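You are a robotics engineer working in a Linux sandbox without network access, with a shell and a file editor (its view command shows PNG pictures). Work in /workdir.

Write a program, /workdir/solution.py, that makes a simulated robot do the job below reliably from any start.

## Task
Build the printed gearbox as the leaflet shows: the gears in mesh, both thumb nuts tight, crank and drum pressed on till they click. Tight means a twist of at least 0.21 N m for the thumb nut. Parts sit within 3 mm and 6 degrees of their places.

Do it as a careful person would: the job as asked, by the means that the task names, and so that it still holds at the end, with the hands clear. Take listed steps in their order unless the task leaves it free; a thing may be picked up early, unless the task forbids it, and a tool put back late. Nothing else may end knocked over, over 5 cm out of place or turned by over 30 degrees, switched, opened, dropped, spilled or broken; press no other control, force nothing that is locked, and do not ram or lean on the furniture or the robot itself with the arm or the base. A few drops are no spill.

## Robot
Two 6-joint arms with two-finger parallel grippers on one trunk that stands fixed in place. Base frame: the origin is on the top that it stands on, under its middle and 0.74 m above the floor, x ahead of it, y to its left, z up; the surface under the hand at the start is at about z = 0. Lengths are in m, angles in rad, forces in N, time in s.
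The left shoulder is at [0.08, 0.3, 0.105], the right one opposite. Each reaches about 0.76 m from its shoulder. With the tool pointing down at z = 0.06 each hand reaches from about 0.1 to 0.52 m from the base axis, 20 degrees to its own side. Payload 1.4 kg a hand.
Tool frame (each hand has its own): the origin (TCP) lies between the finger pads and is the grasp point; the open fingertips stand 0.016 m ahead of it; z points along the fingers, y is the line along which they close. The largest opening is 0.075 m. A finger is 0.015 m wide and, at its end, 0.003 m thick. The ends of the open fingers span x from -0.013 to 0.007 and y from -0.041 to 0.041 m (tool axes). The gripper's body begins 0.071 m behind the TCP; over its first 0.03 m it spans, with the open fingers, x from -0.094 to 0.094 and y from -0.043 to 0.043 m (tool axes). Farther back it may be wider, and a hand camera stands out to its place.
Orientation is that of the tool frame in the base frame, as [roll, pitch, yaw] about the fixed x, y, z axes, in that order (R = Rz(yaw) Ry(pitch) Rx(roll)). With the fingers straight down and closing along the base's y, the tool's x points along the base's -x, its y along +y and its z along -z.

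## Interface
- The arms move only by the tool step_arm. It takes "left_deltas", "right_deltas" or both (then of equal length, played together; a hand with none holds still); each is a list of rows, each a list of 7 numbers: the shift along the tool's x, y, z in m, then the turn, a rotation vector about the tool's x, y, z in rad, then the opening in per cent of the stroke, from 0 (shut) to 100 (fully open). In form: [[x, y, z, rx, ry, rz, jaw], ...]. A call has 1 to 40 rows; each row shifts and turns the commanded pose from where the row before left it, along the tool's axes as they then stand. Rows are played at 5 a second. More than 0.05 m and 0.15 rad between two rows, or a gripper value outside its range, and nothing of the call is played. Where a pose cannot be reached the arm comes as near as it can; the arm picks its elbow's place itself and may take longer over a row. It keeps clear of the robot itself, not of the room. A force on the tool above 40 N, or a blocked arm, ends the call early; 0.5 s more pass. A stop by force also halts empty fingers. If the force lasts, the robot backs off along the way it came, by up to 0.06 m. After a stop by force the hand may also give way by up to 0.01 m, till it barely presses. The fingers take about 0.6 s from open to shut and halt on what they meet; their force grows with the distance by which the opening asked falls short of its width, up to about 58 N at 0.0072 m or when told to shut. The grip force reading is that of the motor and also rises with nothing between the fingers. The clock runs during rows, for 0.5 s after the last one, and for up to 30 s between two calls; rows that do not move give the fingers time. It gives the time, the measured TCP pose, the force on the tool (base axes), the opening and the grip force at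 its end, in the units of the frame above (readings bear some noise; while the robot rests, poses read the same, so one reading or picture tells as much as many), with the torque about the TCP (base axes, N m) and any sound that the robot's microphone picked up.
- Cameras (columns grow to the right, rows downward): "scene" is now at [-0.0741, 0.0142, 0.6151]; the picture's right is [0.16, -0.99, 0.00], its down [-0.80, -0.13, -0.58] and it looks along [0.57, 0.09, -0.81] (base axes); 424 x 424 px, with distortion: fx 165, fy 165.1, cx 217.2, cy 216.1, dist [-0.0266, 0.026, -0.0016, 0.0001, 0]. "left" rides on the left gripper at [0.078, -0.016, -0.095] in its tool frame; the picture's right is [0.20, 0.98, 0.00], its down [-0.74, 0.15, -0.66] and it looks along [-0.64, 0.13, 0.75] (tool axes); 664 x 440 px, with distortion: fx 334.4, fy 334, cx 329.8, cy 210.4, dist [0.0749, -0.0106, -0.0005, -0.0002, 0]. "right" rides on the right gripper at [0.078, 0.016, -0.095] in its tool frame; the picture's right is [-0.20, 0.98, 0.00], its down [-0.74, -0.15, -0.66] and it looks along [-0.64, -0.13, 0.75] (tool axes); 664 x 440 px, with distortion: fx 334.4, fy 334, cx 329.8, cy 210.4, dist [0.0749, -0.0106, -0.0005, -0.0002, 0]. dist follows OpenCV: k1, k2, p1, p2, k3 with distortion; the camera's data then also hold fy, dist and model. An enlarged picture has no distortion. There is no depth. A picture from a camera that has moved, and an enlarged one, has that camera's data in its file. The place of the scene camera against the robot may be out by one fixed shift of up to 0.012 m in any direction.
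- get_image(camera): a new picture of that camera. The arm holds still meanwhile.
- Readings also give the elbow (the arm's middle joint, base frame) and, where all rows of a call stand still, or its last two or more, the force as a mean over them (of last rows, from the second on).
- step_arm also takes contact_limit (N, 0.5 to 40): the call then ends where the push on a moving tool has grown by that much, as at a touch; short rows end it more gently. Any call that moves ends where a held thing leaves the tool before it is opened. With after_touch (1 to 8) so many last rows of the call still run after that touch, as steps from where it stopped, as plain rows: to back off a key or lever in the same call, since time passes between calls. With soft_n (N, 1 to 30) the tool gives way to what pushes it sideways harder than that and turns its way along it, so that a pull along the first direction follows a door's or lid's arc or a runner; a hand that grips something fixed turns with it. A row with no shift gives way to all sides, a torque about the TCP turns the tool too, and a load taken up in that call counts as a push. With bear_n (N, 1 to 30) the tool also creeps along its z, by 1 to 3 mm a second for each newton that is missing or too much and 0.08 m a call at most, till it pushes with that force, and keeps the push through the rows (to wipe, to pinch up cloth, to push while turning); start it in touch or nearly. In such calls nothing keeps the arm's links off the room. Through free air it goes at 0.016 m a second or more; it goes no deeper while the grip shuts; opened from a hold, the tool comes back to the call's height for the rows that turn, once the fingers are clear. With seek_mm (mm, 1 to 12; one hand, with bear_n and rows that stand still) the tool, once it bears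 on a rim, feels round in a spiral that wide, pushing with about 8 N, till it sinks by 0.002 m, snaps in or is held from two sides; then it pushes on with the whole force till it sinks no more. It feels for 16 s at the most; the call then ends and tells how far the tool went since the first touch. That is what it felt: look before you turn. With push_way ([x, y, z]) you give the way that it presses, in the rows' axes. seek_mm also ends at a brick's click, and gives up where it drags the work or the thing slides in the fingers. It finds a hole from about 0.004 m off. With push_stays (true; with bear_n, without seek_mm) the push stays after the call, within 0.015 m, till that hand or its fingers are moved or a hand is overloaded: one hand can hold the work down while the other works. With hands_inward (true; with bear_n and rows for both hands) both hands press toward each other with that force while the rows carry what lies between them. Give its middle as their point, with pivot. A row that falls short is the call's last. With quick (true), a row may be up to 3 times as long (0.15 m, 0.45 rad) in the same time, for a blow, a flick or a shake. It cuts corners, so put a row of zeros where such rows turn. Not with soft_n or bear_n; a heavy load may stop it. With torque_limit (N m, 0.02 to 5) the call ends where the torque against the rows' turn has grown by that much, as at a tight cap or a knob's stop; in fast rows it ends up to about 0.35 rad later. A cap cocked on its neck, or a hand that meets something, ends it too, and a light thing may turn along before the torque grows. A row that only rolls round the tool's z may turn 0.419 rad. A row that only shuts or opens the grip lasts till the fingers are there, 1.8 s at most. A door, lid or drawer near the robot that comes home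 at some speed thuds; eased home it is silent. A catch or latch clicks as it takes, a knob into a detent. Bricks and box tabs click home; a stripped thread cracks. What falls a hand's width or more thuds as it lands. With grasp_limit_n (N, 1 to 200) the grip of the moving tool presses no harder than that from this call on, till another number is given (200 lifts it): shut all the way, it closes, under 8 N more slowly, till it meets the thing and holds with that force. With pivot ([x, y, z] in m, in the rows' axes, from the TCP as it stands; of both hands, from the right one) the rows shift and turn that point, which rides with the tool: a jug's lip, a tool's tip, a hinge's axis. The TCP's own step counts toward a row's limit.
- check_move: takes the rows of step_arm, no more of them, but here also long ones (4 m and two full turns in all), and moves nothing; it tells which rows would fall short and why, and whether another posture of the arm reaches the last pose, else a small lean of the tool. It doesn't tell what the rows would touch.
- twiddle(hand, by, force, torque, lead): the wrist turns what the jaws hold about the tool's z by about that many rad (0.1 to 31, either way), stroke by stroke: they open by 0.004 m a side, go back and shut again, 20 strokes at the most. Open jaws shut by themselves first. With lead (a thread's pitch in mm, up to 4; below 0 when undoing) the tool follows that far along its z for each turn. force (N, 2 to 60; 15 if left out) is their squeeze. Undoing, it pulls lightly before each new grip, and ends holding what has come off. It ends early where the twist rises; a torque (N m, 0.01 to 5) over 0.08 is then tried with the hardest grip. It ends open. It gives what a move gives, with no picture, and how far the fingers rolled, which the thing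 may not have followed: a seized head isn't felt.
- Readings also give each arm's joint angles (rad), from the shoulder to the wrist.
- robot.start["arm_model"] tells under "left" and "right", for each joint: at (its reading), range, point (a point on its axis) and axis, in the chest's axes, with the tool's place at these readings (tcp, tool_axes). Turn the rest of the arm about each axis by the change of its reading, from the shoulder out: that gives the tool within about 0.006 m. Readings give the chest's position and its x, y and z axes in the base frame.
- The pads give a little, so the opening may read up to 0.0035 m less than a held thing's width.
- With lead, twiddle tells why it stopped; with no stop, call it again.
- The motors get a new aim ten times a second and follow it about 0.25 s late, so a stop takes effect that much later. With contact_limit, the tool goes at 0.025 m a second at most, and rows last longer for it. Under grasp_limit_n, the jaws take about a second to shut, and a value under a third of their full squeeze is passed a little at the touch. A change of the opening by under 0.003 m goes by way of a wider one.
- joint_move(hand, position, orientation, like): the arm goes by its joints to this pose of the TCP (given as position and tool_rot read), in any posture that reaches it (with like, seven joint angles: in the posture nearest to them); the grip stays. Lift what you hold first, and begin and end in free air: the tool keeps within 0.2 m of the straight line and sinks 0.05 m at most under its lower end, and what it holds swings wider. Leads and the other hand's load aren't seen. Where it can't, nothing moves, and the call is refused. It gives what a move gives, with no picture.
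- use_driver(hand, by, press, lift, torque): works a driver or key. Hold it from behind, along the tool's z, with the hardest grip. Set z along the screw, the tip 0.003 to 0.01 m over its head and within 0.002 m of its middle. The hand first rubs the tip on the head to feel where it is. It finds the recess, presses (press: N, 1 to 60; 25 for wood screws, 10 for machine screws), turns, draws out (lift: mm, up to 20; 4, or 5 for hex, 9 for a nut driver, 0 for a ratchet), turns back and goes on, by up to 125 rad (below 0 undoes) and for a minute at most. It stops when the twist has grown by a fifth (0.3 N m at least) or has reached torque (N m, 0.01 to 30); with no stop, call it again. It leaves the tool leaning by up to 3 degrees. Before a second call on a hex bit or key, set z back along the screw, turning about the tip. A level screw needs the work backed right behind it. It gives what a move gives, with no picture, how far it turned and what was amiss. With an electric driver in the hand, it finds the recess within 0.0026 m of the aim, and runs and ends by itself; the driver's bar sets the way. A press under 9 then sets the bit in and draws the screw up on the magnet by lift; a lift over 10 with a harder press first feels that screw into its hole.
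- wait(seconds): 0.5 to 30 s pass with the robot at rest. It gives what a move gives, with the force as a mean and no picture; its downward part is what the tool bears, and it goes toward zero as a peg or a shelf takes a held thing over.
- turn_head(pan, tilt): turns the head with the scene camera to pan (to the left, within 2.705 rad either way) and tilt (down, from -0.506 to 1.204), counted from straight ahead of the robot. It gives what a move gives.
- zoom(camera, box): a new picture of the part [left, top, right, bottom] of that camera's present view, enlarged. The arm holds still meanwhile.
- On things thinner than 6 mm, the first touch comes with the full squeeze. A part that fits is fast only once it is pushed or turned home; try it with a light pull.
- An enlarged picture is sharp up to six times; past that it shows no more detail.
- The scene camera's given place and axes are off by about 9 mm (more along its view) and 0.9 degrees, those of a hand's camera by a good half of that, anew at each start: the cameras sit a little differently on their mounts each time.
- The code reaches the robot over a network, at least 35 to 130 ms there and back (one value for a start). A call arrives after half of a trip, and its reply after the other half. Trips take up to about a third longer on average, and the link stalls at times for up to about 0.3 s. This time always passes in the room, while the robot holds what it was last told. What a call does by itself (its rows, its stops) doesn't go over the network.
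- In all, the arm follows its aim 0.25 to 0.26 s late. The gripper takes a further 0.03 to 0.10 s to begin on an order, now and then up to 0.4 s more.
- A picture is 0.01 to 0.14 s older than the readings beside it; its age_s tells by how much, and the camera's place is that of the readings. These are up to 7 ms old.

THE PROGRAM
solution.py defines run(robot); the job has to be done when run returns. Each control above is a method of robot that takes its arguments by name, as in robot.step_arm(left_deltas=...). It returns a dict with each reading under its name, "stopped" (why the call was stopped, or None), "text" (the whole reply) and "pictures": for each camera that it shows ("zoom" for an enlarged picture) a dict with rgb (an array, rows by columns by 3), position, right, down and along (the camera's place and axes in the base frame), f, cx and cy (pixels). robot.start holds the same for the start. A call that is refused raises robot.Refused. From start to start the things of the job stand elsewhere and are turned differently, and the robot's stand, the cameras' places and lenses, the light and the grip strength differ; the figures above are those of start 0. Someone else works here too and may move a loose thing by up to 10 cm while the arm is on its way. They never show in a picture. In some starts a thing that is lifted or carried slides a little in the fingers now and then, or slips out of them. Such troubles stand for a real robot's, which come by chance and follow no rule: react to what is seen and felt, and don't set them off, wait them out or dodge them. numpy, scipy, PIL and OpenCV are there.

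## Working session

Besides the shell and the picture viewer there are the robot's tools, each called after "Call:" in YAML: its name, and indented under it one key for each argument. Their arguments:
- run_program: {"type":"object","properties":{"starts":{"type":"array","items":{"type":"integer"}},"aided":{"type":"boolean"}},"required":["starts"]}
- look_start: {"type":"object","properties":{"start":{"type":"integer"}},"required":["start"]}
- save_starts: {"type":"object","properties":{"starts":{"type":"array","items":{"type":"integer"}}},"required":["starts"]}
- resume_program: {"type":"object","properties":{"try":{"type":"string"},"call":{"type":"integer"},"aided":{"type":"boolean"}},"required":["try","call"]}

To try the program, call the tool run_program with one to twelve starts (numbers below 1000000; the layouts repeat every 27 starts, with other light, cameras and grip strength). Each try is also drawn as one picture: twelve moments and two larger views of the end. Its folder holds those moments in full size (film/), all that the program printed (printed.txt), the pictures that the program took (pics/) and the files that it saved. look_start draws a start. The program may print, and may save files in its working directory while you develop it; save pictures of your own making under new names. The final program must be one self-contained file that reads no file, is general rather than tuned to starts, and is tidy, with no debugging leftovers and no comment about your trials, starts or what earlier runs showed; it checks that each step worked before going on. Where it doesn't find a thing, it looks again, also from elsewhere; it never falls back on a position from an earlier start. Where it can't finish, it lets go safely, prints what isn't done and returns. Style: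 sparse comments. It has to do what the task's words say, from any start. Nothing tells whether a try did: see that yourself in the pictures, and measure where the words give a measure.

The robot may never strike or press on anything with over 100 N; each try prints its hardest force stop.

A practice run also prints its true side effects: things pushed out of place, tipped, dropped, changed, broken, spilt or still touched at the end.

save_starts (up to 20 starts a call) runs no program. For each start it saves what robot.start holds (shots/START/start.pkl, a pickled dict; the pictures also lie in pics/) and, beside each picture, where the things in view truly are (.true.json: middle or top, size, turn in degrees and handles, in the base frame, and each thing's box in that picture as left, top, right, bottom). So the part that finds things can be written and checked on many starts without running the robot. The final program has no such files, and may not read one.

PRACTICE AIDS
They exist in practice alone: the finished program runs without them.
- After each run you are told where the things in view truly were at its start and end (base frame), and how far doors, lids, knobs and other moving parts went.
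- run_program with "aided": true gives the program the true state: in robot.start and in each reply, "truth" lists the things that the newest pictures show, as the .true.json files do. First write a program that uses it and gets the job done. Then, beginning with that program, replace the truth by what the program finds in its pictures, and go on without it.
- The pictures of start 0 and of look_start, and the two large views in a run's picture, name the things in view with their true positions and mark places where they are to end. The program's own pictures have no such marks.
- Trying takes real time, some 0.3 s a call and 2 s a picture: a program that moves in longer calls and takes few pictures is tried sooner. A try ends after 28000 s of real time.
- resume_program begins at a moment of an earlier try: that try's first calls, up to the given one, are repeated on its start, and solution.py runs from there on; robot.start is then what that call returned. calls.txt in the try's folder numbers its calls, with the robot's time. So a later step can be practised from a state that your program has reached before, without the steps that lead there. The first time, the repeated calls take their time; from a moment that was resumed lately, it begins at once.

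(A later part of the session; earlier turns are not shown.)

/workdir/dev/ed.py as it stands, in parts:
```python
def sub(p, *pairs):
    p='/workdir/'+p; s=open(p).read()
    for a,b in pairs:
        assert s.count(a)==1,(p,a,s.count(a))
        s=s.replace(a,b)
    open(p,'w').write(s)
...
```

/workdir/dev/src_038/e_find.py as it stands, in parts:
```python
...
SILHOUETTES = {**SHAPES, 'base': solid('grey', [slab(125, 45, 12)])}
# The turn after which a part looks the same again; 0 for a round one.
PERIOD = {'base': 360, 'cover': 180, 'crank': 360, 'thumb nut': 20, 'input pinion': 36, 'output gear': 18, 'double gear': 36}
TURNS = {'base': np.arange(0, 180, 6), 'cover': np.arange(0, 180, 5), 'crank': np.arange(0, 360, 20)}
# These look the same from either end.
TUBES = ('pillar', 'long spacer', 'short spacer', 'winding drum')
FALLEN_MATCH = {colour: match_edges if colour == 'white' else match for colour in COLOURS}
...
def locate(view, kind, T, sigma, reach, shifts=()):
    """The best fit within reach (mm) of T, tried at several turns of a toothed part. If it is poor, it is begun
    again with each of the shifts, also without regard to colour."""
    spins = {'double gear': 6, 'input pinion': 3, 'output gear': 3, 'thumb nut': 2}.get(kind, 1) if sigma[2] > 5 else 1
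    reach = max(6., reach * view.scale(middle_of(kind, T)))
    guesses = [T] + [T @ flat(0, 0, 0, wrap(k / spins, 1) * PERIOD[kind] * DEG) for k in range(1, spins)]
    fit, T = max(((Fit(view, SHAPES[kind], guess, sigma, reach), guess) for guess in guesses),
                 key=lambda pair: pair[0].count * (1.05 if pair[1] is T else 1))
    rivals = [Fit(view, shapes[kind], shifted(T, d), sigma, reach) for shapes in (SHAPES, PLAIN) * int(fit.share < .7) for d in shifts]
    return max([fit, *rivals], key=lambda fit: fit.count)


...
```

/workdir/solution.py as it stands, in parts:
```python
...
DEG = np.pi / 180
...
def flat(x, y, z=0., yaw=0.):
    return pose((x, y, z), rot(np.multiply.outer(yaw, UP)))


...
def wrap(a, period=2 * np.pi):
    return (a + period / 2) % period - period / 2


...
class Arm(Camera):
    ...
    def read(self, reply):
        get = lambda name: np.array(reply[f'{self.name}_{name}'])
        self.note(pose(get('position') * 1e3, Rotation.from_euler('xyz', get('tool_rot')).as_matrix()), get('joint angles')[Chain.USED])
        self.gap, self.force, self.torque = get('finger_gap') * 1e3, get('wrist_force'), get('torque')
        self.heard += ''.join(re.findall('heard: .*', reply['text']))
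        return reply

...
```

```bash
cd /workdir && cat src/a_geom.py | sed -n 1,159p; sed -n 140,330p src/b_vision.py; cat build.py; grep -n PERIOD src/*.py
```

```text
"""Builds the printed gearbox. Lengths are in mm, poses are 4 x 4 matrices."""
import re
from collections import namedtuple
from contextlib import contextmanager, suppress
from copy import copy
from itertools import accumulate, product

import cv2
import numpy as np
from scipy.linalg import eigh
from scipy.spatial import ConvexHull
from scipy.spatial.transform import Rotation

UP = np.array([0., 0., 1.])
DEG = np.pi / 180


def rot(w):
    w = np.asarray(w, float)
    if w.ndim == 1:
        return cv2.Rodrigues(w)[0]
    return Rotation.from_rotvec(w.reshape(-1, 3)).as_matrix().reshape(*w.shape, 3)


def rotvec(R):
    return Rotation.from_matrix(R).as_rotvec()


def pose(p=(0, 0, 0), R=np.eye(3)):
    T = np.zeros(np.broadcast_shapes(np.shape(p)[:-1], R.shape[:-2]) + (4, 4))
    T[..., :3, :3], T[..., :3, 3], T[..., 3, 3] = R, p, 1
    return T


def flat(x, y, z=0., yaw=0.):
    return pose((x, y, z), rot(np.multiply.outer(yaw, UP)))


def inv(T):
    return pose(-T[:3, :3].T @ T[:3, 3], T[:3, :3].T)


def apply(T, X):
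    if T.ndim == 2:
        return np.asarray(X, float) @ T[:3, :3].T + T[:3, 3]
    return np.asarray(X, float) @ T[..., :3, :3].swapaxes(-1, -2) + T[..., None, :3, 3]


def shifted(T, d):
    return pose(T[..., :3, 3] + d, T[..., :3, :3])


def spun(T, centre, angle):
    """T turned clockwise, as seen from above, about the upright through centre."""
    return flat(*centre, -np.asarray(angle)) @ pose(-centre) @ T


def twist(T):
    return np.r_[rotvec(T[:3, :3]), T[:3, 3]]


def untwist(x):
    return pose(x[3:], rot(x[:3]))


def adjoint(T):
    R = T[:3, :3]
    return np.block([[R, 0 * R], [np.cross(T[:3, 3], R.T).T, R]])


def between(A, B, count):
    """Poses on the straight way from A to B, both included."""
    k = np.linspace(0, 1, count)[:, None]
    return pose(A[:3, 3] + k * (B[:3, 3] - A[:3, 3]), A[:3, :3] @ rot(k * rotvec(A[:3, :3].T @ B[:3, :3])))


def unit(v):
    return v / np.maximum(np.linalg.norm(v, axis=-1, keepdims=True), 1e-12)


def wrap(a, period=2 * np.pi):
    return (a + period / 2) % period - period / 2


def yaw_of(T):
    return np.arctan2(T[1, 0], T[0, 0])


def lean_of(T):
    return np.arccos(np.clip(T[2, 2], -1, 1))


def tool_down(yaw, tilt=0.):
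    """Fingers down, the camera looking toward yaw; a positive tilt points the fingers that way too."""
    return rot(UP * yaw) @ rot((0, -tilt, 0)) @ np.diag([-1., 1., -1.])


class Chain:
    """Kinematics of one arm. Joints: turret, shoulder, elbow, wrist pitch, wrist swing, roll."""
    USED = [0, 1, 3, 4, 5, 6]
    SQUARE = np.array([0, 0, 1, 1, 1, 0]) * np.pi / 2

    def __init__(self, model, chest):
        at, self.limits, point, axis = (np.array(model[k], float)[self.USED] for k in ('at', 'range', 'point', 'axis'))
        self.limits[2, 0] = .4
        self.zero, self.points, self.axes = at, point * 1e3 + chest, unit(axis)
        self.tcp = pose(np.array(model['tcp']) * 1e3 + chest, Rotation.from_matrix(np.array(model['tool_axes']).T).as_matrix())
        self.tcp, (self.points, self.axes) = self.forward(self.SQUARE), self.lines(self.SQUARE)
        self.zero, self.sense = self.SQUARE, np.sign(self.axes[0, 2])
        foot, shoulder, elbow, pitch, hinge, roll = self.points
        self.foot = foot[:2]
        self.shoulder = np.array([shoulder[0] - foot[0], shoulder[2]])
        self.upper, self.fore = elbow[2] - shoulder[2], (pitch - elbow)[[0, 2]]
        self.drop = pitch[2] - hinge[2]
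        self.wrist = apply(inv(self.tcp), (roll[0], roll[1], hinge[2]))

    def links(self, q):
        """How each link has moved from the square posture."""
        R = rot(self.axes * (q - self.zero)[..., None])
        turns = np.moveaxis(pose(self.points - (R @ self.points[..., None])[..., 0], R), -3, 0)
        return list(accumulate(turns, np.matmul))

    def forward(self, q):
        return self.links(q)[5] @ self.tcp

    def lines(self, q):
        M = np.array(self.links(q))
        return apply(M, self.points[:, None])[:, 0], (M[:, :3, :3] @ self.axes[..., None])[..., 0]

    def levers(self, q):
        """How much farther out than usual the weight hangs from shoulder, elbow and wrist."""
        slope = q[..., 1] + q[..., 2] - np.pi / 2
        hand = 150 * np.cos(slope + q[..., 3])
        fore = self.fore[0] * np.cos(slope) + self.fore[1] * np.sin(slope) + .6 * hand
        return np.stack([self.upper * np.sin(q[..., 1]) + fore - 350, fore - 250, hand], -1) / 300

    def solve(self, T):
        """Joint angles for one pose or a stack of poses; NaN where the arm is too short."""
        R = T[..., :3, :3]
        w = T[..., :3, 3] + R @ self.wrist
        bearing = np.arctan2(w[..., 1] - self.foot[1], w[..., 0] - self.foot[0])
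        c, s = np.cos(bearing), np.sin(bearing)
        out, side = np.stack([c, s, 0 * c], -1), np.stack([-s, c, 0 * c], -1)
        z = R[..., 2]
        tilt = np.arctan2((z * out).sum(-1), -z[..., 2])
        r = np.hypot(w[..., 0] - self.foot[0], w[..., 1] - self.foot[1]) - self.drop * np.sin(tilt) - self.shoulder[0]
        h = w[..., 2] + self.drop * np.cos(tilt) - self.shoulder[1]
        a, b, d = self.upper, np.hypot(*self.fore), np.hypot(r, h)
        with np.errstate(invalid='ignore'):
            q1 = np.arctan2(r, h) - np.arccos((a * a + d * d - b * b) / (2 * a * d))
            q2 = np.arccos((d * d - a * a - b * b) / (2 * a * b)) + np.arctan2(self.fore[1], self.fore[0])
        hinge = out * np.cos(tilt)[..., None] + UP * np.sin(tilt)[..., None]
        q4 = np.pi / 2 - self.sense * np.arcsin(np.clip((z * side).sum(-1), -1, 1))
        q5 = self.sense * np.arctan2((hinge * R[..., 1]).sum(-1), -(hinge * R[..., 0]).sum(-1))
        return np.stack([self.sense * bearing, q1, q2, np.pi - tilt - q1 - q2, q4, q5], -1)

    def margin(self, q):
        """Distance to the nearest joint limit; negative where the pose is out of reach."""
        return np.nan_to_num(np.minimum(q - self.limits[:, 0], self.limits[:, 1] - q).min(-1), nan=-1.)
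    """Convex solids (vertices, colour, whether their creases show; None for one that only hides others)
    and flat outlines (points, colour within)."""

    def __init__(self, solids, outlines=()):
        self.solids, self.outlines = list(solids), list(outlines)
        self.hulls = [np.array(s[0], float) for s in self.solids]
        self.colours = np.array([COLOURS.index(s[1]) if s[1] else -1 for s in self.solids])
        edges, planes = [], []
        for vertices, colour, (_, _, creases) in zip(self.hulls, self.colours, self.solids):
            hull = ConvexHull(vertices)
            planes.append(hull.equations[np.unique(hull.equations.round(3), axis=0, return_index=True)[1]])
            i, k = np.nonzero(hull.neighbors > np.arange(len(hull.neighbors))[:, None])
            n1, n2 = hull.equations[i, :3], hull.equations[hull.neighbors[i, k], :3]
            a, b = vertices[hull.simplices[i, (k + 1) % 3]], vertices[hull.simplices[i, (k + 2) % 3]]
            bend = (n1 * n2).sum(1)
            edges.append(np.c_[a, b, n1, n2, bool(creases) & (bend < .5), np.full(len(a), colour), np.zeros(len(a))][(bend < .99999) & (creases is not None)])
        for points, colour in self.outlines:
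            a = np.array(points, float)
            b = np.roll(a, -1, 0)
            out = unit(np.cross(b - a, UP))
            edges.append(np.c_[a, b, np.where(a[:, 2:] > 0, UP, -UP), out, np.zeros(len(a)), np.full(len(a), COLOURS.index(colour) if colour else -1), np.ones(len(a))])
        self.edges = np.vstack(edges)
        self.planes, self.first = np.vstack(planes).astype(np.float32), np.cumsum([0] + [len(p) for p in planes[:-1]])
        self.vertices = np.vstack(self.hulls)
        self.middle = (self.vertices.min(0) + self.vertices.max(0)) / 2
        self.radius = np.linalg.norm(self.vertices - self.middle, axis=1).max()
        ways = np.array([(np.cos(a), np.sin(a), z) for a in np.arange(12) * np.pi / 6 for z in (-2, 2)])
        self.outermost = self.vertices[np.unique((self.vertices @ ways.T).argmax(0))]

    def crossing(self, X, eye, shrink):
        """Where each ray from the eye (0) through X (1) enters each solid; infinite for a miss."""
        start = (self.planes[:, :3] @ eye + self.planes[:, 3] + shrink).astype(np.float32)
        slope = (X - eye).astype(np.float32) @ self.planes[:, :3].T
        t = -start / np.where(np.abs(slope) < 1e-9, 1e-9, slope)
        enter = np.maximum.reduceat(np.where(slope < 0, t, -np.inf), self.first, axis=1)
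        leave = np.minimum.reduceat(np.where(slope < 0, np.inf, t), self.first, axis=1)
        return np.where(enter < leave, enter, np.inf)

    def marks(self, view, T, spacing):
        """Points on the visible edges, their outward normals across the line of sight, and the colour
        within wherever the edge parts it from another one (else -1)."""
        M = inv(view.camera) @ T
        eye, e = inv(M)[:3, 3], self.edges
        front = [((eye - e[:, :3]) * e[:, k:k + 3]).sum(1) > 0 for k in (6, 9)]
        rim = np.where(e[:, 14] > 0, front[0], front[0] != front[1])
        keep = rim | (front[0] & front[1] & (e[:, 12] > 0))
        e, rim = e[keep], rim[keep]
        ends = [apply(M, e[:, k:k + 3]) for k in (0, 3)]
        depth = np.maximum(np.maximum(ends[0][:, 2], ends[1][:, 2]), 60)
        length = np.linalg.norm(np.cross(e[:, 3:6] - e[:, :3], unit(e[:, :3] - eye)), axis=1) * view.f / depth
        run = np.r_[0, np.cumsum(length)]
        at = np.interp(np.arange(spacing / 2, run[-1], spacing), run, np.arange(len(run)))
        i = at.astype(int)
        e, rim = e[i], rim[i]
        X = e[:, :3] + (e[:, 3:6] - e[:, :3]) * (at - i)[:, None]
        keep = view.usable(view.project(apply(M, X))) & (apply(M, X)[:, 2] > 30)
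        e, rim, X = e[keep], rim[keep], X[keep]
        N = unit(np.cross(e[:, 3:6] - e[:, :3], X - eye))
        N *= np.where((N * (e[:, 9:12] + e[:, 6:9] * (1 - e[:, 14:]))).sum(1) < 0, -1, 1)[:, None]
        keep = self.crossing(X + .1 * N, eye, .08).min(1, initial=np.inf) > 1
        e, rim, X, N = e[keep], rim[keep], X[keep], N[keep]
        behind = self.crossing(X + .7 * N, eye, 0)
        same = np.isfinite(behind).any(1) & (self.colours[behind.argmin(1)] == e[:, 13])
        return X, N, np.where(rim & (~same | (e[:, 14] > 0)), e[:, 13], -1).astype(int)


def find_edges(view, P, n, colour, reach, by_colour):
    """Looks along the normals n from the pixels P for the best edge; gives its offset and its weight."""
    step = max(.5, reach / 16)
    lag = 2 if by_colour else 1
    pad = 6
    k = step * np.arange(-np.ceil(reach / step) - pad, np.ceil(reach / step) + pad + 1)
    Q = P[:, None] + n[:, None] * k[:, None]
    side = n[:, None, ::-1] * [1, -1] * 1.5
    strip = (sample(view.sharp, Q) + sample(view.sharp, Q + side) + sample(view.sharp, Q - side)) / 3
    ahead = lambda a, d: a[:, pad + d:a.shape[1] - pad + d]
    change = ahead(strip, lag) - ahead(strip, -lag)
    grey = change.mean(2, keepdims=True)
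    strength = np.sqrt(grey[..., 0] ** 2 + 1.5 * ((change - grey) ** 2).sum(2))
    light = (ahead(strip, 4) + ahead(strip, -4)).mean(2) / 2 + 20
    score = np.tanh(strength / light / .25)
    for c in set(colour) - {-1}:
        p = sample(view.colour(COLOURS[c]), Q[colour == c])
        drop = np.clip((ahead(p, -6) + ahead(p, -3) - ahead(p, 3) - ahead(p, 6)) / 2, 0, 1)
        score[colour == c] = drop * (.3 + score[colour == c]) if by_colour else (.25 + drop) * score[colour == c] * 1.5
    if by_colour:
        score[colour < 0] = 0
    k = k[pad:-pad]
    rank = score * (1 + 1e-3 * strength) * np.exp(-.5 * (k / (.8 * reach)) ** 2) * ahead(view.usable(Q), 0)
    if not by_colour:
        rank[:, 1:-1] *= (strength[:, 1:-1] >= strength[:, :-2]) & (strength[:, 1:-1] >= strength[:, 2:])
    j, i = 1 + rank[:, 1:-1].argmax(1), np.arange(len(P))
    a, b, c = (strength[i, j + d] for d in (-1, 0, 1))
    offset = k[j] + step * np.clip(.5 * (a - c) / np.minimum(a - 2 * b + c, -1e-6), -.5, .5)
    return offset, np.minimum(2 * score[i, j], 1) * (rank[i, j] > 0)


class Fit:
    """The pose of a shape in a view, found from a guess by its edges.

    The guess is trusted to sigma: turns about the shape's x, y, z (degrees), then shifts along them.
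    reach is how far off, in pixels, the guess may lie."""

    def __init__(self, view, shape, guess, sigma, reach, start=None, spacing=5):
        self.T, self.cover = guess if start is None else start, np.eye(6) * 1e6
        self.share = self.count = self.merit = self.support = 0.
        prior = np.diag(1 / (np.array(sigma) * np.repeat([DEG, 1], 3)) ** 2)
        reaches = [r for r in reach * .62 ** np.arange(12) if r > 3.5] + [3.5, 3, 2.5]
        made = np.inf
        for reach in reaches:
            if reach < made * .45 or reach == 3:
                X, N, colour = shape.marks(view, self.T, spacing * (2 if reach > 8 else 1))
                made = reach
            if len(X) < 12:
                self.share = 0.
                return
            M = inv(view.camera) @ self.T
            P = view.project(apply(M, X))
            n = unit(view.project(apply(M, X + .1 * N)) - P)
            offset, weight = find_edges(view, P, n, colour, reach, reach > 8 and colour.max() >= 0)
            Q = P + n * offset[:, None]
            for scale in np.array([.6, .35, .2, .2]) * reach:
                M = inv(view.camera) @ self.T
                Y = apply(M, X)
                miss = ((Q - view.project(Y)) * n).sum(1)
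                push = (np.c_[n, -(n * Y[:, :2]).sum(1) / Y[:, 2]] * view.f / Y[:, 2:]) @ M[:3, :3]
                J = np.c_[np.cross(X, push), push]
                w = weight / (1 + (miss / scale) ** 2) ** 2 / scale ** 2 * min(.5, 40 / len(X))
                H = J.T @ (J * w[:, None]) + prior
                d = np.linalg.solve(H, J.T @ (w * miss) + prior @ twist(inv(self.T) @ guess))
                self.T = self.T @ untwist(d)
        good = weight * (np.abs(miss) < 1.2)
        outer = colour >= 0 if (colour >= 0).sum() > 10 else colour < 99
        self.share, self.count, self.merit, self.cover = good[outer].mean(), good.sum(), (good - .35).sum(), np.linalg.inv(H)
        borne, offered = (J.T @ (J * w[:, None]) for w in (good, np.ones(len(J))))
        self.support = eigh(borne + 20 * prior, offered + 40 * prior, eigvals_only=True)[0]
        self.X, self.miss, self.weight, self.colour, self.Q, self.n, self.M = X, miss, weight, colour, Q, n, inv(view.camera) @ self.T  #DEV


def match(view, shape, T, colour, radius):
    """Slides the silhouette at T over the picture by up to radius pixels; gives the scores and their pixels."""
    P = view.pixel(apply(T, shape.vertices))
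    span = np.ptp(P, axis=0)
    zoom = min(1., 36 / span.min(), 160 / span.max())
    rim = int(np.clip(.16 * span.min() * zoom, 2, 6))
    corner, play = P.min(0) - (rim + 1) / zoom, int(radius * zoom) + 1
    size = (span * zoom + 2 * rim + 4).astype(int)

    def stencil(hulls):
        mask = np.zeros(size[::-1], np.uint8)
        for hull in hulls:
            cv2.fillConvexPoly(mask, cv2.convexHull(np.round((view.pixel(apply(T, hull)) - corner) * zoom * 16).astype(np.int32)), 1, shift=4)
        return mask

    def contrast(image, inner, outer):
        warp = lambda a: cv2.warpAffine(a, np.c_[np.eye(2) * zoom, play - corner * zoom], tuple(map(int, size + 2 * play)))
        seen = warp(1 - view.blind.astype(np.float32))
        image = warp(cv2.blur(image, (int(1 / zoom) | 1,) * 2)) * seen
        mean = lambda a, mask: cv2.matchTemplate(a, (mask / max(mask.sum(), 1)).astype(np.float32), cv2.TM_CCORR)
        return np.subtract(*[mean(image, mask) / np.maximum(mean(seen, mask), .6) for mask in (inner, outer)])

    mask = stencil(shape.hulls)
    around = cv2.dilate(mask, cv2.getStructuringElement(cv2.MORPH_ELLIPSE, (2 * rim + 1,) * 2)) - mask
    scores = contrast(view.colour(colour), mask > stencil([bore for bore, _ in shape.outlines[:1]]), around)
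    if colour == 'white' and T[2, 2] > .9:
        # A white tube hardly stands out from the table, but its bore does from its top.
        bore = shape.outlines[0][0]
        face, hole = stencil([bore * (1.5, 1.5, 1)]) - stencil([bore]), stencil([bore * (.7, .7, 1)])
        scores = np.sqrt(np.clip(scores, 0, 1) * np.clip(contrast(view.level, face, hole) / .55, 0, 1))
    shift = (np.stack(np.meshgrid(*[np.arange(2 * play + 1)] * 2), -1) - play) / zoom
    return scores, view.pixel(apply(T, shape.middle)) + shift


def match_edges(view, shape, T, colour, radius):
    """As match, for a thing that has the colour of what lies behind it."""
    scale, play = view.scale(T[:3, 3]), int(radius) + 1
    X, N, _ = shape.marks(view.fork(0), T, 1.5 * scale)
    P = view.pixel(apply(T, X))
    n = view.pixel(apply(T, X + .1 * N)) - P
    maps, window = view.edges(int(2 * scale) | 1), lambda image, p: cv2.getRectSubPix(image, (2 * play + 1,) * 2, tuple(map(float, p)), patchType=cv2.CV_32F)
    found, seen, clear = *np.zeros((2, 2 * play + 1, 2 * play + 1)), np.pad(1 - view.blind[1:-1, 1:-1], 1)
    for p, k in zip(P, np.round(np.arctan2(n[:, 1], n[:, 0]) * 8 / np.pi).astype(int) % 8):
        usable = window(clear, p)
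        found, seen = found + usable * window(maps[k], p), seen + usable
    middle = view.pixel(apply(T, shape.middle))
    scores = found / np.maximum(seen, max(.8 * len(P), 60)) * window(cv2.blur(view.colour(colour), (int(8 * scale) | 1,) * 2), middle)
    return scores, middle + np.stack(np.meshgrid(*[np.arange(-play, play + 1)] * 2), -1)
"""build.py [final | dev/file.py ...] -> solution.py"""
import sys, glob, re
src = ''.join(open(f).read() for f in sorted(glob.glob('/workdir/src/[a-y]_*.py')))
if sys.argv[1:] == ['final']:
    src = ''.join(l for l in src.splitlines(True) if not l.rstrip().endswith('#DEV'))
else:
    src += '\n\n' + open('/workdir/dev/z_dev.py').read() + ''.join('\n\n' + open(f).read() for f in sys.argv[1:])
open('/workdir/solution.py', 'w').write(src)
compile(src, 'solution.py', 'exec')
print(src.count('\n'), 'lines')
src/e_find.py:6:PERIOD = {'base': 360, 'cover': 180, 'crank': 360, 'thumb nut': 20, 'input pinion': 36, 'output gear': 18, 'double gear': 36}
src/e_find.py:84:    guesses = [T] + [T @ flat(0, 0, 0, wrap(k / spins, 1) * PERIOD[kind] * DEG) for k in range(1, spins)]
```

```bash
cd /workdir/dev && cat > /tmp/e.py <<'EOF'
from ed import *
sub('src/e_find.py', ("""# The turn after which a part looks the same again; 0 for a round one.
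PERIOD = {'base': 360, 'cover': 180, 'crank': 360, 'thumb nut': 20, 'input pinion': 36, 'output gear': 18, 'double gear': 36}
TURNS""", """# The turns (degrees) at which a part is sought from afar, and those from which its fit is begun again.
TURNS"""),
("'crank': np.arange(0, 360, 20)}\n", "'crank': np.arange(0, 360, 20)}\nSPINS = {'double gear': (6, 12, -18, -12, -6), 'input pinion': (12, -12), 'output gear': (6, -6), 'thumb nut': (-10,), 'crank': (8, -8)}\n"),
("""    spins = {'double gear': 6, 'input pinion': 3, 'output gear': 3, 'thumb nut': 2}.get(kind, 1) if sigma[2] > 5 else 1
""", ""),
("guesses = [T] + [T @ flat(0, 0, 0, wrap(k / spins, 1) * PERIOD[kind] * DEG) for k in range(1, spins)]", "guesses = [T] + [T @ flat(0, 0, 0, spin * DEG) for spin in SPINS.get(kind, ()) if sigma[2] > 5]"),
("tried at several turns of a toothed part. If it is poor, it is begun\n    again with", "tried at several turns of the part. If it is poor, it is begun\n    again with"))
EOF
PYTHONPATH=. python3 /tmp/e.py; cd ..; cat > dev/lint.py <<'EOF'
import ast, re, sys, builtins
src=open('/workdir/solution.py').read(); tree=ast.parse(src)
words=re.findall(r'[A-Za-z_]\w*', src)
from collections import Counter
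c=Counter(words)
for n in ast.walk(tree):
    if isinstance(n,(ast.FunctionDef,ast.ClassDef)) and c[n.name]<2 and not n.name.startswith('__'): print('unused def',n.name)
    if isinstance(n,ast.Name) and isinstance(n.ctx,ast.Store) and c[n.id]<2 and n.id!='_': print('unused name',n.id,n.lineno)
    if isinstance(n,ast.Attribute) and isinstance(n.ctx,ast.Store) and c[n.attr]<2: print('unused attr',n.attr,n.lineno)
    if isinstance(n,(ast.Import,ast.ImportFrom)):
        for a in n.names:
            if c[a.asname or a.name]<2: print('unused import',a.name)
for f in ast.walk(tree):
    if isinstance(f,ast.FunctionDef):
        st={n.id for n in ast.walk(f) if isinstance(n,ast.Name) and isinstance(n.ctx,ast.Store)}|{a.arg for a in f.args.args}
        ld={n.id for n in ast.walk(f) if isinstance(n,ast.Name) and isinstance(n.ctx,ast.Load)}
        for x in st-ld-{'_','self'}: print('unused local',f.name,x)
defined={n.id for n in ast.walk(tree) if isinstance(n,ast.Name) and isinstance(n.ctx,ast.Store)}|{n.name for n in ast.walk(tree) if isinstance(n,(ast.FunctionDef,ast.ClassDef))}|{n.arg for n in ast.walk(tree) if isinstance(n,ast.arg)}|{(a.asname or a.name) for n in ast.walk(tree) if isinstance(n,(ast.Import,ast.ImportFrom)) for a in n.names}|{n.name for n in ast.walk(tree) if isinstance(n,ast.ExceptHandler)}|set(dir(builtins))
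for n in ast.walk(tree):
    if isinstance(n,ast.Name) and n.id not in defined: print('undefined',n.id,n.lineno)
print('longest', sorted(map(len,src.split('\n')))[-8:], 'over 140:', sum(len(l)>140 for l in src.split('\n')))
EOF
python3 build.py final; python3 dev/lint.py; cat src/c_parts.py; grep -n '#' solution.py
```

```text
2114 lines
unused def wrap
unused attr force 729
unused local travel lack
unused local sight_base attempt
unused local set_down cost
longest [157, 158, 158, 162, 163, 164, 167, 168] over 140: 31


def circle(r, z, x=0., y=0., n=40):
    a = np.arange(n) * 2 * np.pi / n
    return np.c_[x + r * np.cos(a), y + r * np.sin(a), np.full(n, z)]


def rod(r, z0, z1, c0=0., c1=0., x=0., y=0., n=40):
    """A cylinder with the chamfers c0 and c1."""
    return np.vstack([circle(a, z, x, y, n) for a, z in ((r - c0, z0), (r, z0 + c0), (r, z1 - c1), (r - c1, z1))])


def box(xs, ys, zs):
    return np.array([(x, y, z) for x in xs for y in ys for z in zs], float)


def slab(x, y, z, c0=.5, c1=.5):
    return np.vstack([box((c - x, x - c), (c - y, y - c), [h]) for c, h in ((c0, 0), (0, c0), (0, z - c1), (c1, z))])


def teeth(count, sections, z, phase=0.):
    """Sections of a tooth: radius, half width, half height."""
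    one = np.vstack([box([r], (-w, w), (z - h, z + h)) for r, w, h in sections])
    return [apply(flat(0, 0, 0, phase + k * 2 * np.pi / count), one) for k in range(count)]


def wheel(z):
    return [rod(21.8, z, z + 10, .3, .3)] + teeth(20, [(21.3, 2.1, 3.3), (24.4, 1.8, 3.4), (27.4, .6, 3.5), (21.3, .3, 5), (25, .3, 4.4)], z + 5)


def pinion(z, phase=0.):
    return teeth(10, [(9, 1.3, 4.4), (12.3, 1.7, 4.1), (14.85, .5, 4.2), (9, .3, 5), (12.6, .3, 4.8)], z + 5, phase)


def solid(colour, hulls, holes=()):
    return Shape([(v, colour, False) for v in hulls], [(h, None) for h in holes])


PINS = dict(zip('ABCD', [(38.1 * (k - 1.5), 0.) for k in range(4)]))
POSTS = {'threaded 1': (-105.15, -17.), 'plain 1': (-105.15, 17.), 'plain 2': (105.15, -17.), 'threaded 2': (105.15, 17.)}
SPOTS = {**PINS, **POSTS}
TOPS = {'A': 42, 'B': 54, 'C': 54, 'D': 42, 'threaded 1': 66, 'threaded 2': 66, 'plain 1': 54, 'plain 2': 54}
LABELS = [(np.array([(x0, -43, 12), (x0 + 44, -43, 12), (x0 + 44, -32, 12), (x0, -32, 12)]), c)
          for x0, c in ((-79.15, 'orange'), (35.15, 'green'))]
BASE_LINES = LABELS + [(box((-124.8, 124.8), (-44.8, 44.8), [11.85])[[0, 2, 3, 1]], None)]

SHAPES = {
    'base': Shape([(slab(125, 45, 12, 1.7), 'grey', False)] + [(rod(4, 11, TOPS[k], 0, 1, *SPOTS[k], 24), None, False) for k in SPOTS], BASE_LINES),
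    'cover': Shape([(slab(118, 28, 8), 'grey', True)], [(circle(8.6 if k in 'AD' else 4.6, 8, *SPOTS[k]), None) for k in SPOTS]),
    'pillar': solid('white', [rod(8, 0, 34, .5, .5)], [circle(4.75, 34)]),
    'long spacer': solid('black', [rod(8, 0, 22, .5, .5)], [circle(4.6, 22)]),
    'short spacer': solid('yellow', [rod(8, 0, 11, .5, .5)], [circle(4.75, 11)]),
    'thumb nut': solid('yellow', [rod(13.25, 4.7, 14), rod(8, 0, 8)] + teeth(18, [(13.05, 1.7, 4.65), (14, .6, 4.65)], 9.35), [circle(4.35, 14), circle(4.35, 0)]),
    'winding drum': solid('green', [rod(20, 0, 3, .5, .5), rod(20, 15, 18, .5, .5), rod(14, 1, 17)], [circle(5.2, 18)]),
    'crank': solid('orange', [rod(11, 0, 11.7, .6, .6), rod(7.4, 0, 7.7, .5, .5, 27.7), box((8, 27.7), (-6.8, 6.8), (.3, 7.4)),
                              np.vstack([circle(r, z, 27.7) for r, z in ((5.8, 7), (7, 27.1), (5, 30))])], [circle(5.1, 11.7), circle(5.1, 0)]),
    'input pinion': solid('orange', [rod(9.45, 0, 10, .3, .3), rod(8, 9, 44.5, 0, .5), rod(4.8, 40, 56, 0, 1.3)] + pinion(0), [circle(4.3, 0)]),
    'output gear': solid('green', wheel(0) + [rod(8, 9, 22.2, 0, .6), rod(4.8, 20, 34, 0, 1.3)], [circle(4.3, 0)]),
    'double gear': solid('blue', wheel(0) + [rod(9.45, 9, 22, 0, .4)] + pinion(11.2, 9 * DEG), [circle(4.3, 22), circle(4.3, 0)]),
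}
PLAIN = {kind: Shape([(v, None, creases) for v, _, creases in shape.solids], shape.outlines) for kind, shape in SHAPES.items()}


def fingers(gap):
    tip = np.vstack([box((-2.9, 7), (.45, 2.2), [16]), box((-33.2, 7.7), (.75, 9.65), [-25])])
    root = np.vstack([box((-14.5, 7.2), (.75, .9), [2]), box((-58.3, 8.3), (2.65, 24.1), (-55.2, -75))])
    return [(v + (0, gap / 2, 0)) * (1, side, 1) for v in (tip, root) for side in (1, -1)]


PALM = box((-95, 12), (-56, 56), (-68, -90))


def hand_balls(gap, eye):
    """Balls (x, y, z, radius) over the fingers and around the gripper's body and its camera."""
    balls = []
    for z, back, thick, r in ((16, -5, 2.5, 0), (11, -9, 3.5, 0), (5, -14, 4.5, 0), (-2, -20, 6, 0), (-10, -27, 7.5, .5),
                              (-19, -36, 10, 1), (-29, -46, 13.5, 2), (-41, -60, 19, 4), (-55, -76, 24, 6)):
        xs = np.linspace(back, 7.5, min(int((7.5 - back) / 7) + 2, 7))
        balls += [(x, side * (gap / 2 + y), z, r) for x in xs for y in (.5, thick) for side in (1, -1)]
    balls += [(x, y, -78, 20) for x in (-84, -56, -28, 0) for y in (-42, -14, 14, 42)]
    balls += [(-44, 0, -108, 38), (-44, 0, -140, 38), (50, eye[1, 3], -100, 15), (25, eye[1, 3], -100, 15)]
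    balls += [(*apply(eye, (0, 0, -11.5)), 18), *[(*corner, 6) for corner in apply(eye, box((-12, 12), (-12, 12), (-23, 0)))]]
    return np.array(balls)
162:# The log chroma (R/G, B/G) of each material against that of the table.
462:        # A white tube hardly stands out from the table, but its bore does from its top.
880:# The turns (degrees) at which a part is sought from afar, and those from which its fit is begun again.
883:# These look the same from either end.
886:# These have much the same silhouette when turned over about this height.
1073:# Upright cylinders around each part: offset along its x, radius, height.
1085:# The camera mast and the arms' feet, with the room that the robot keeps from them.
1182:# How a part is gripped: its width there, the height of the fingertips above its bottom, the offset along its x, and the yaws.
1187:# Holds of a steeply tilted hand, which serve only to bring a part out of a tight place.
1190:# Holds on a part that has fallen; their height is that of the middle of the pads.
1195:# For a part that is let go: up to which lean it falls upright, up to which on its side, and the leans of its other rests.
1398:# The leaflet's order: the part, its pin or post, and the height of its seat (for a nut, where its thread takes).
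1531:            # Before anything pale only its edges tell; they are looked for at the likely points.
1668:                # An arm that is stretched out may be far from the height that it reads.
1686:# How a part may be let go over the table: its lean and its height.
1688:# after: what it costs to bring the part to its seat in each of the grasps.
1709:            # A gap of the wheel has to face a tooth of the pinion that drives it.
1880:# Where a hole may lie from where it was seen.
1936:            # It sinks too little to go by sight, so the top of the post is felt first.
```

```bash
cd /workdir && python3 -c "import black" 2>&1; python3 -c "import autopep8" 2>&1; awk 'length>120' solution.py | wc -l; awk 'length>130' solution.py | wc -l; awk 'length>140 {print FILENAME":"FNR": "$0}' src/*.py | grep -v '#DEV'
```

```text
Traceback (most recent call last):
  File "<string>", line 1, in <module>
    import black
ModuleNotFoundError: No module named 'black'
Traceback (most recent call last):
  File "<string>", line 1, in <module>
    import autopep8
ModuleNotFoundError: No module named 'autopep8'
120
64
src/b_vision.py:70:                 p = ramp(along, .05, .12) * ramp(np.linalg.norm(self.chroma - np.float32(HUES['grey']), axis=2), .3, .22) * ramp(self.level, -.9, -.6)
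src/b_vision.py:72:                 p = ramp(np.linalg.norm(self.chroma - np.float32(HUES['grey']) * .7, axis=2), .45, .3) * ramp(self.level - .2 * (1 - self.colour('table')), -.45, -.75)
src/b_vision.py:91:             self.maps[width] = [cv2.dilate(np.tanh(np.maximum(slopes[k] - 1.5 * slopes[k - 4], 0) * gain), np.ones((width, width))) for k in range(8)]
src/b_vision.py:131:                 cv2.circle(self.blind, np.round(self.project(X)).astype(int).tolist(), int(r * self.f * np.linalg.norm(X) / X[2] ** 2), 1, -1)
src/b_vision.py:155:             edges.append(np.c_[a, b, n1, n2, bool(creases) & (bend < .5), np.full(len(a), colour), np.zeros(len(a))][(bend < .99999) & (creases is not None)])
src/b_vision.py:160:             edges.append(np.c_[a, b, np.where(a[:, 2:] > 0, UP, -UP), out, np.zeros(len(a)), np.full(len(a), COLOURS.index(colour) if colour else -1), np.ones(len(a))])
src/b_vision.py:291:             cv2.fillConvexPoly(mask, cv2.convexHull(np.round((view.pixel(apply(T, hull)) - corner) * zoom * 16).astype(np.int32)), 1, shift=4)
src/b_vision.py:319:     maps, window = view.edges(int(2 * scale) | 1), lambda image, p: cv2.getRectSubPix(image, (2 * play + 1,) * 2, tuple(map(float, p)), patchType=cv2.CV_32F)
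src/c_parts.py:28:     return [rod(21.8, z, z + 10, .3, .3)] + teeth(20, [(21.3, 2.1, 3.3), (24.4, 1.8, 3.4), (27.4, .6, 3.5), (21.3, .3, 5), (25, .3, 4.4)], z + 5)
src/c_parts.py:48:     'base': Shape([(slab(125, 45, 12, 1.7), 'grey', False)] + [(rod(4, 11, TOPS[k], 0, 1, *SPOTS[k], 24), None, False) for k in SPOTS], BASE_LINES),
src/c_parts.py:53:     'thumb nut': solid('yellow', [rod(13.25, 4.7, 14), rod(8, 0, 8)] + teeth(18, [(13.05, 1.7, 4.65), (14, .6, 4.65)], 9.35), [circle(4.35, 14), circle(4.35, 0)]),
src/c_parts.py:56:                               np.vstack([circle(r, z, 27.7) for r, z in ((5.8, 7), (7, 27.1), (5, 30))])], [circle(5.1, 11.7), circle(5.1, 0)]),
src/c_parts.py:57:     'input pinion': solid('orange', [rod(9.45, 0, 10, .3, .3), rod(8, 9, 44.5, 0, .5), rod(4.8, 40, 56, 0, 1.3)] + pinion(0), [circle(4.3, 0)]),
src/d_arm.py:255:         way = [between(A, B, int(np.linalg.norm(twist(inv(A) @ B) * np.repeat([200, 1], 3)) / 12) + 2)[1:] for A, B in zip([self.T, *poses], poses)]
src/d_arm.py:273:                 self.read(self.robot.joint_move(hand=self.name, position=(self.command[:3, 3] / 1e3).tolist(), like=np.insert(self.angles, 2, 0.).tolist(),
src/e_find.py:167:                                        for yaw in np.linspace(0, 360, int(360 * np.sin(lean * DEG) / step) + 1, endpoint=False)], degrees=True).as_matrix()
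src/e_find.py:183:         twins = [locate(view, kind, fit.T @ pose(UP * 2 * DISCS[kind], rot((np.pi, 0, 0))), (2, 2, 3, 2, 2, 2), 2) for view, fit in zip(views, fits)]
src/f_room.py:94:         return tuple(np.moveaxis(np.clip(np.round((points[..., :2] - self.CORNER) / self.CELL), 0, np.array(self.bare.shape) - 1).astype(int), -1, 0))
src/g_motion.py:90:         return [(part.kind, T @ part.T) for parts, T in ((self.loose, np.eye(4)), (self.built, self.base)) for part in parts if part is not without]
src/g_motion.py:111:         return np.min([clearance(blocks, centres, radii), turret, upper_arm.min(-1), (centres[..., 2] - radii)[..., radii > 1.5].min(-1) - 7], 0)
src/g_motion.py:197:             leeway = np.minimum(self.leeway(arm, path, blocks), 2 * (self.lowest(arm, path) - min(HIGH, *self.lowest(arm, path[[0, -1]])) + 15))
src/h_stock.py:8:     ('cover', 'posts', 46), ('thumb nut', 'threaded 1', 61), ('thumb nut', 'threaded 2', 61), ('crank', 'A', 58), ('winding drum', 'D', 58))]
src/h_stock.py:88:         on_base, on_feet = (np.abs(apply(inv(self.base), points)[:, :2]) < (125, 45)).all(1), (np.abs(np.abs(points[:, :2]) - (60, 300)) < (30, 90)).all(1)
src/h_stock.py:94:         for quality, kind, T in distinct(known + [s for view in views for s in find_parts(view, sorted(set(self.missing())), self.beside_base)])[len(known):]:
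src/h_stock.py:110:                 fresh = all(np.linalg.norm(point - other) > 22 for other in tried + [part.middle for part in self.loose if part.kind == kind])
src/h_stock.py:152:         cost = self.costs(arm, shifted(poses, UP * np.array([0, -18])[:, None, None]).swapaxes(0, 1), blocks, 75) + distance / 150 + 3 * (1 + ray[:, 2])
src/h_stock.py:189:         if rests and quality > (.5 if COLOUR[kind] == 'white' else .35) and all(np.linalg.norm(middle - part.middle) > 15 for part in self.loose):
src/h_stock.py:220:                                   for bearing in np.arange(-135, 181, 22.5) * DEG for radius in (130, 200, 280, 350) for yaw in (-1.5, 0, 1.5) for tilt in (0, .3)])
src/h_stock.py:242:         cost += (q[:, 5] - roll) ** 2 + 1.5 * (1 + poses[:, 2, 2]) + np.linalg.norm(poses[:, :3, 3] - apply(self.base, (along, 0, height)), axis=1) / 150
src/h_stock.py:254:         shape = Shape(SHAPES['base'].solids + [(apply(part.T, v), *rest) for part in self.built for v, *rest in shade(part.kind)], BASE_LINES)
src/i_job.py:159:         ease = np.min([((np.linalg.norm(cells[:, :2] - other.chain.foot, axis=1) - 290) / 90) ** 2 + self.onward(other, step, 0).min() for other in self.arms], 0)
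```

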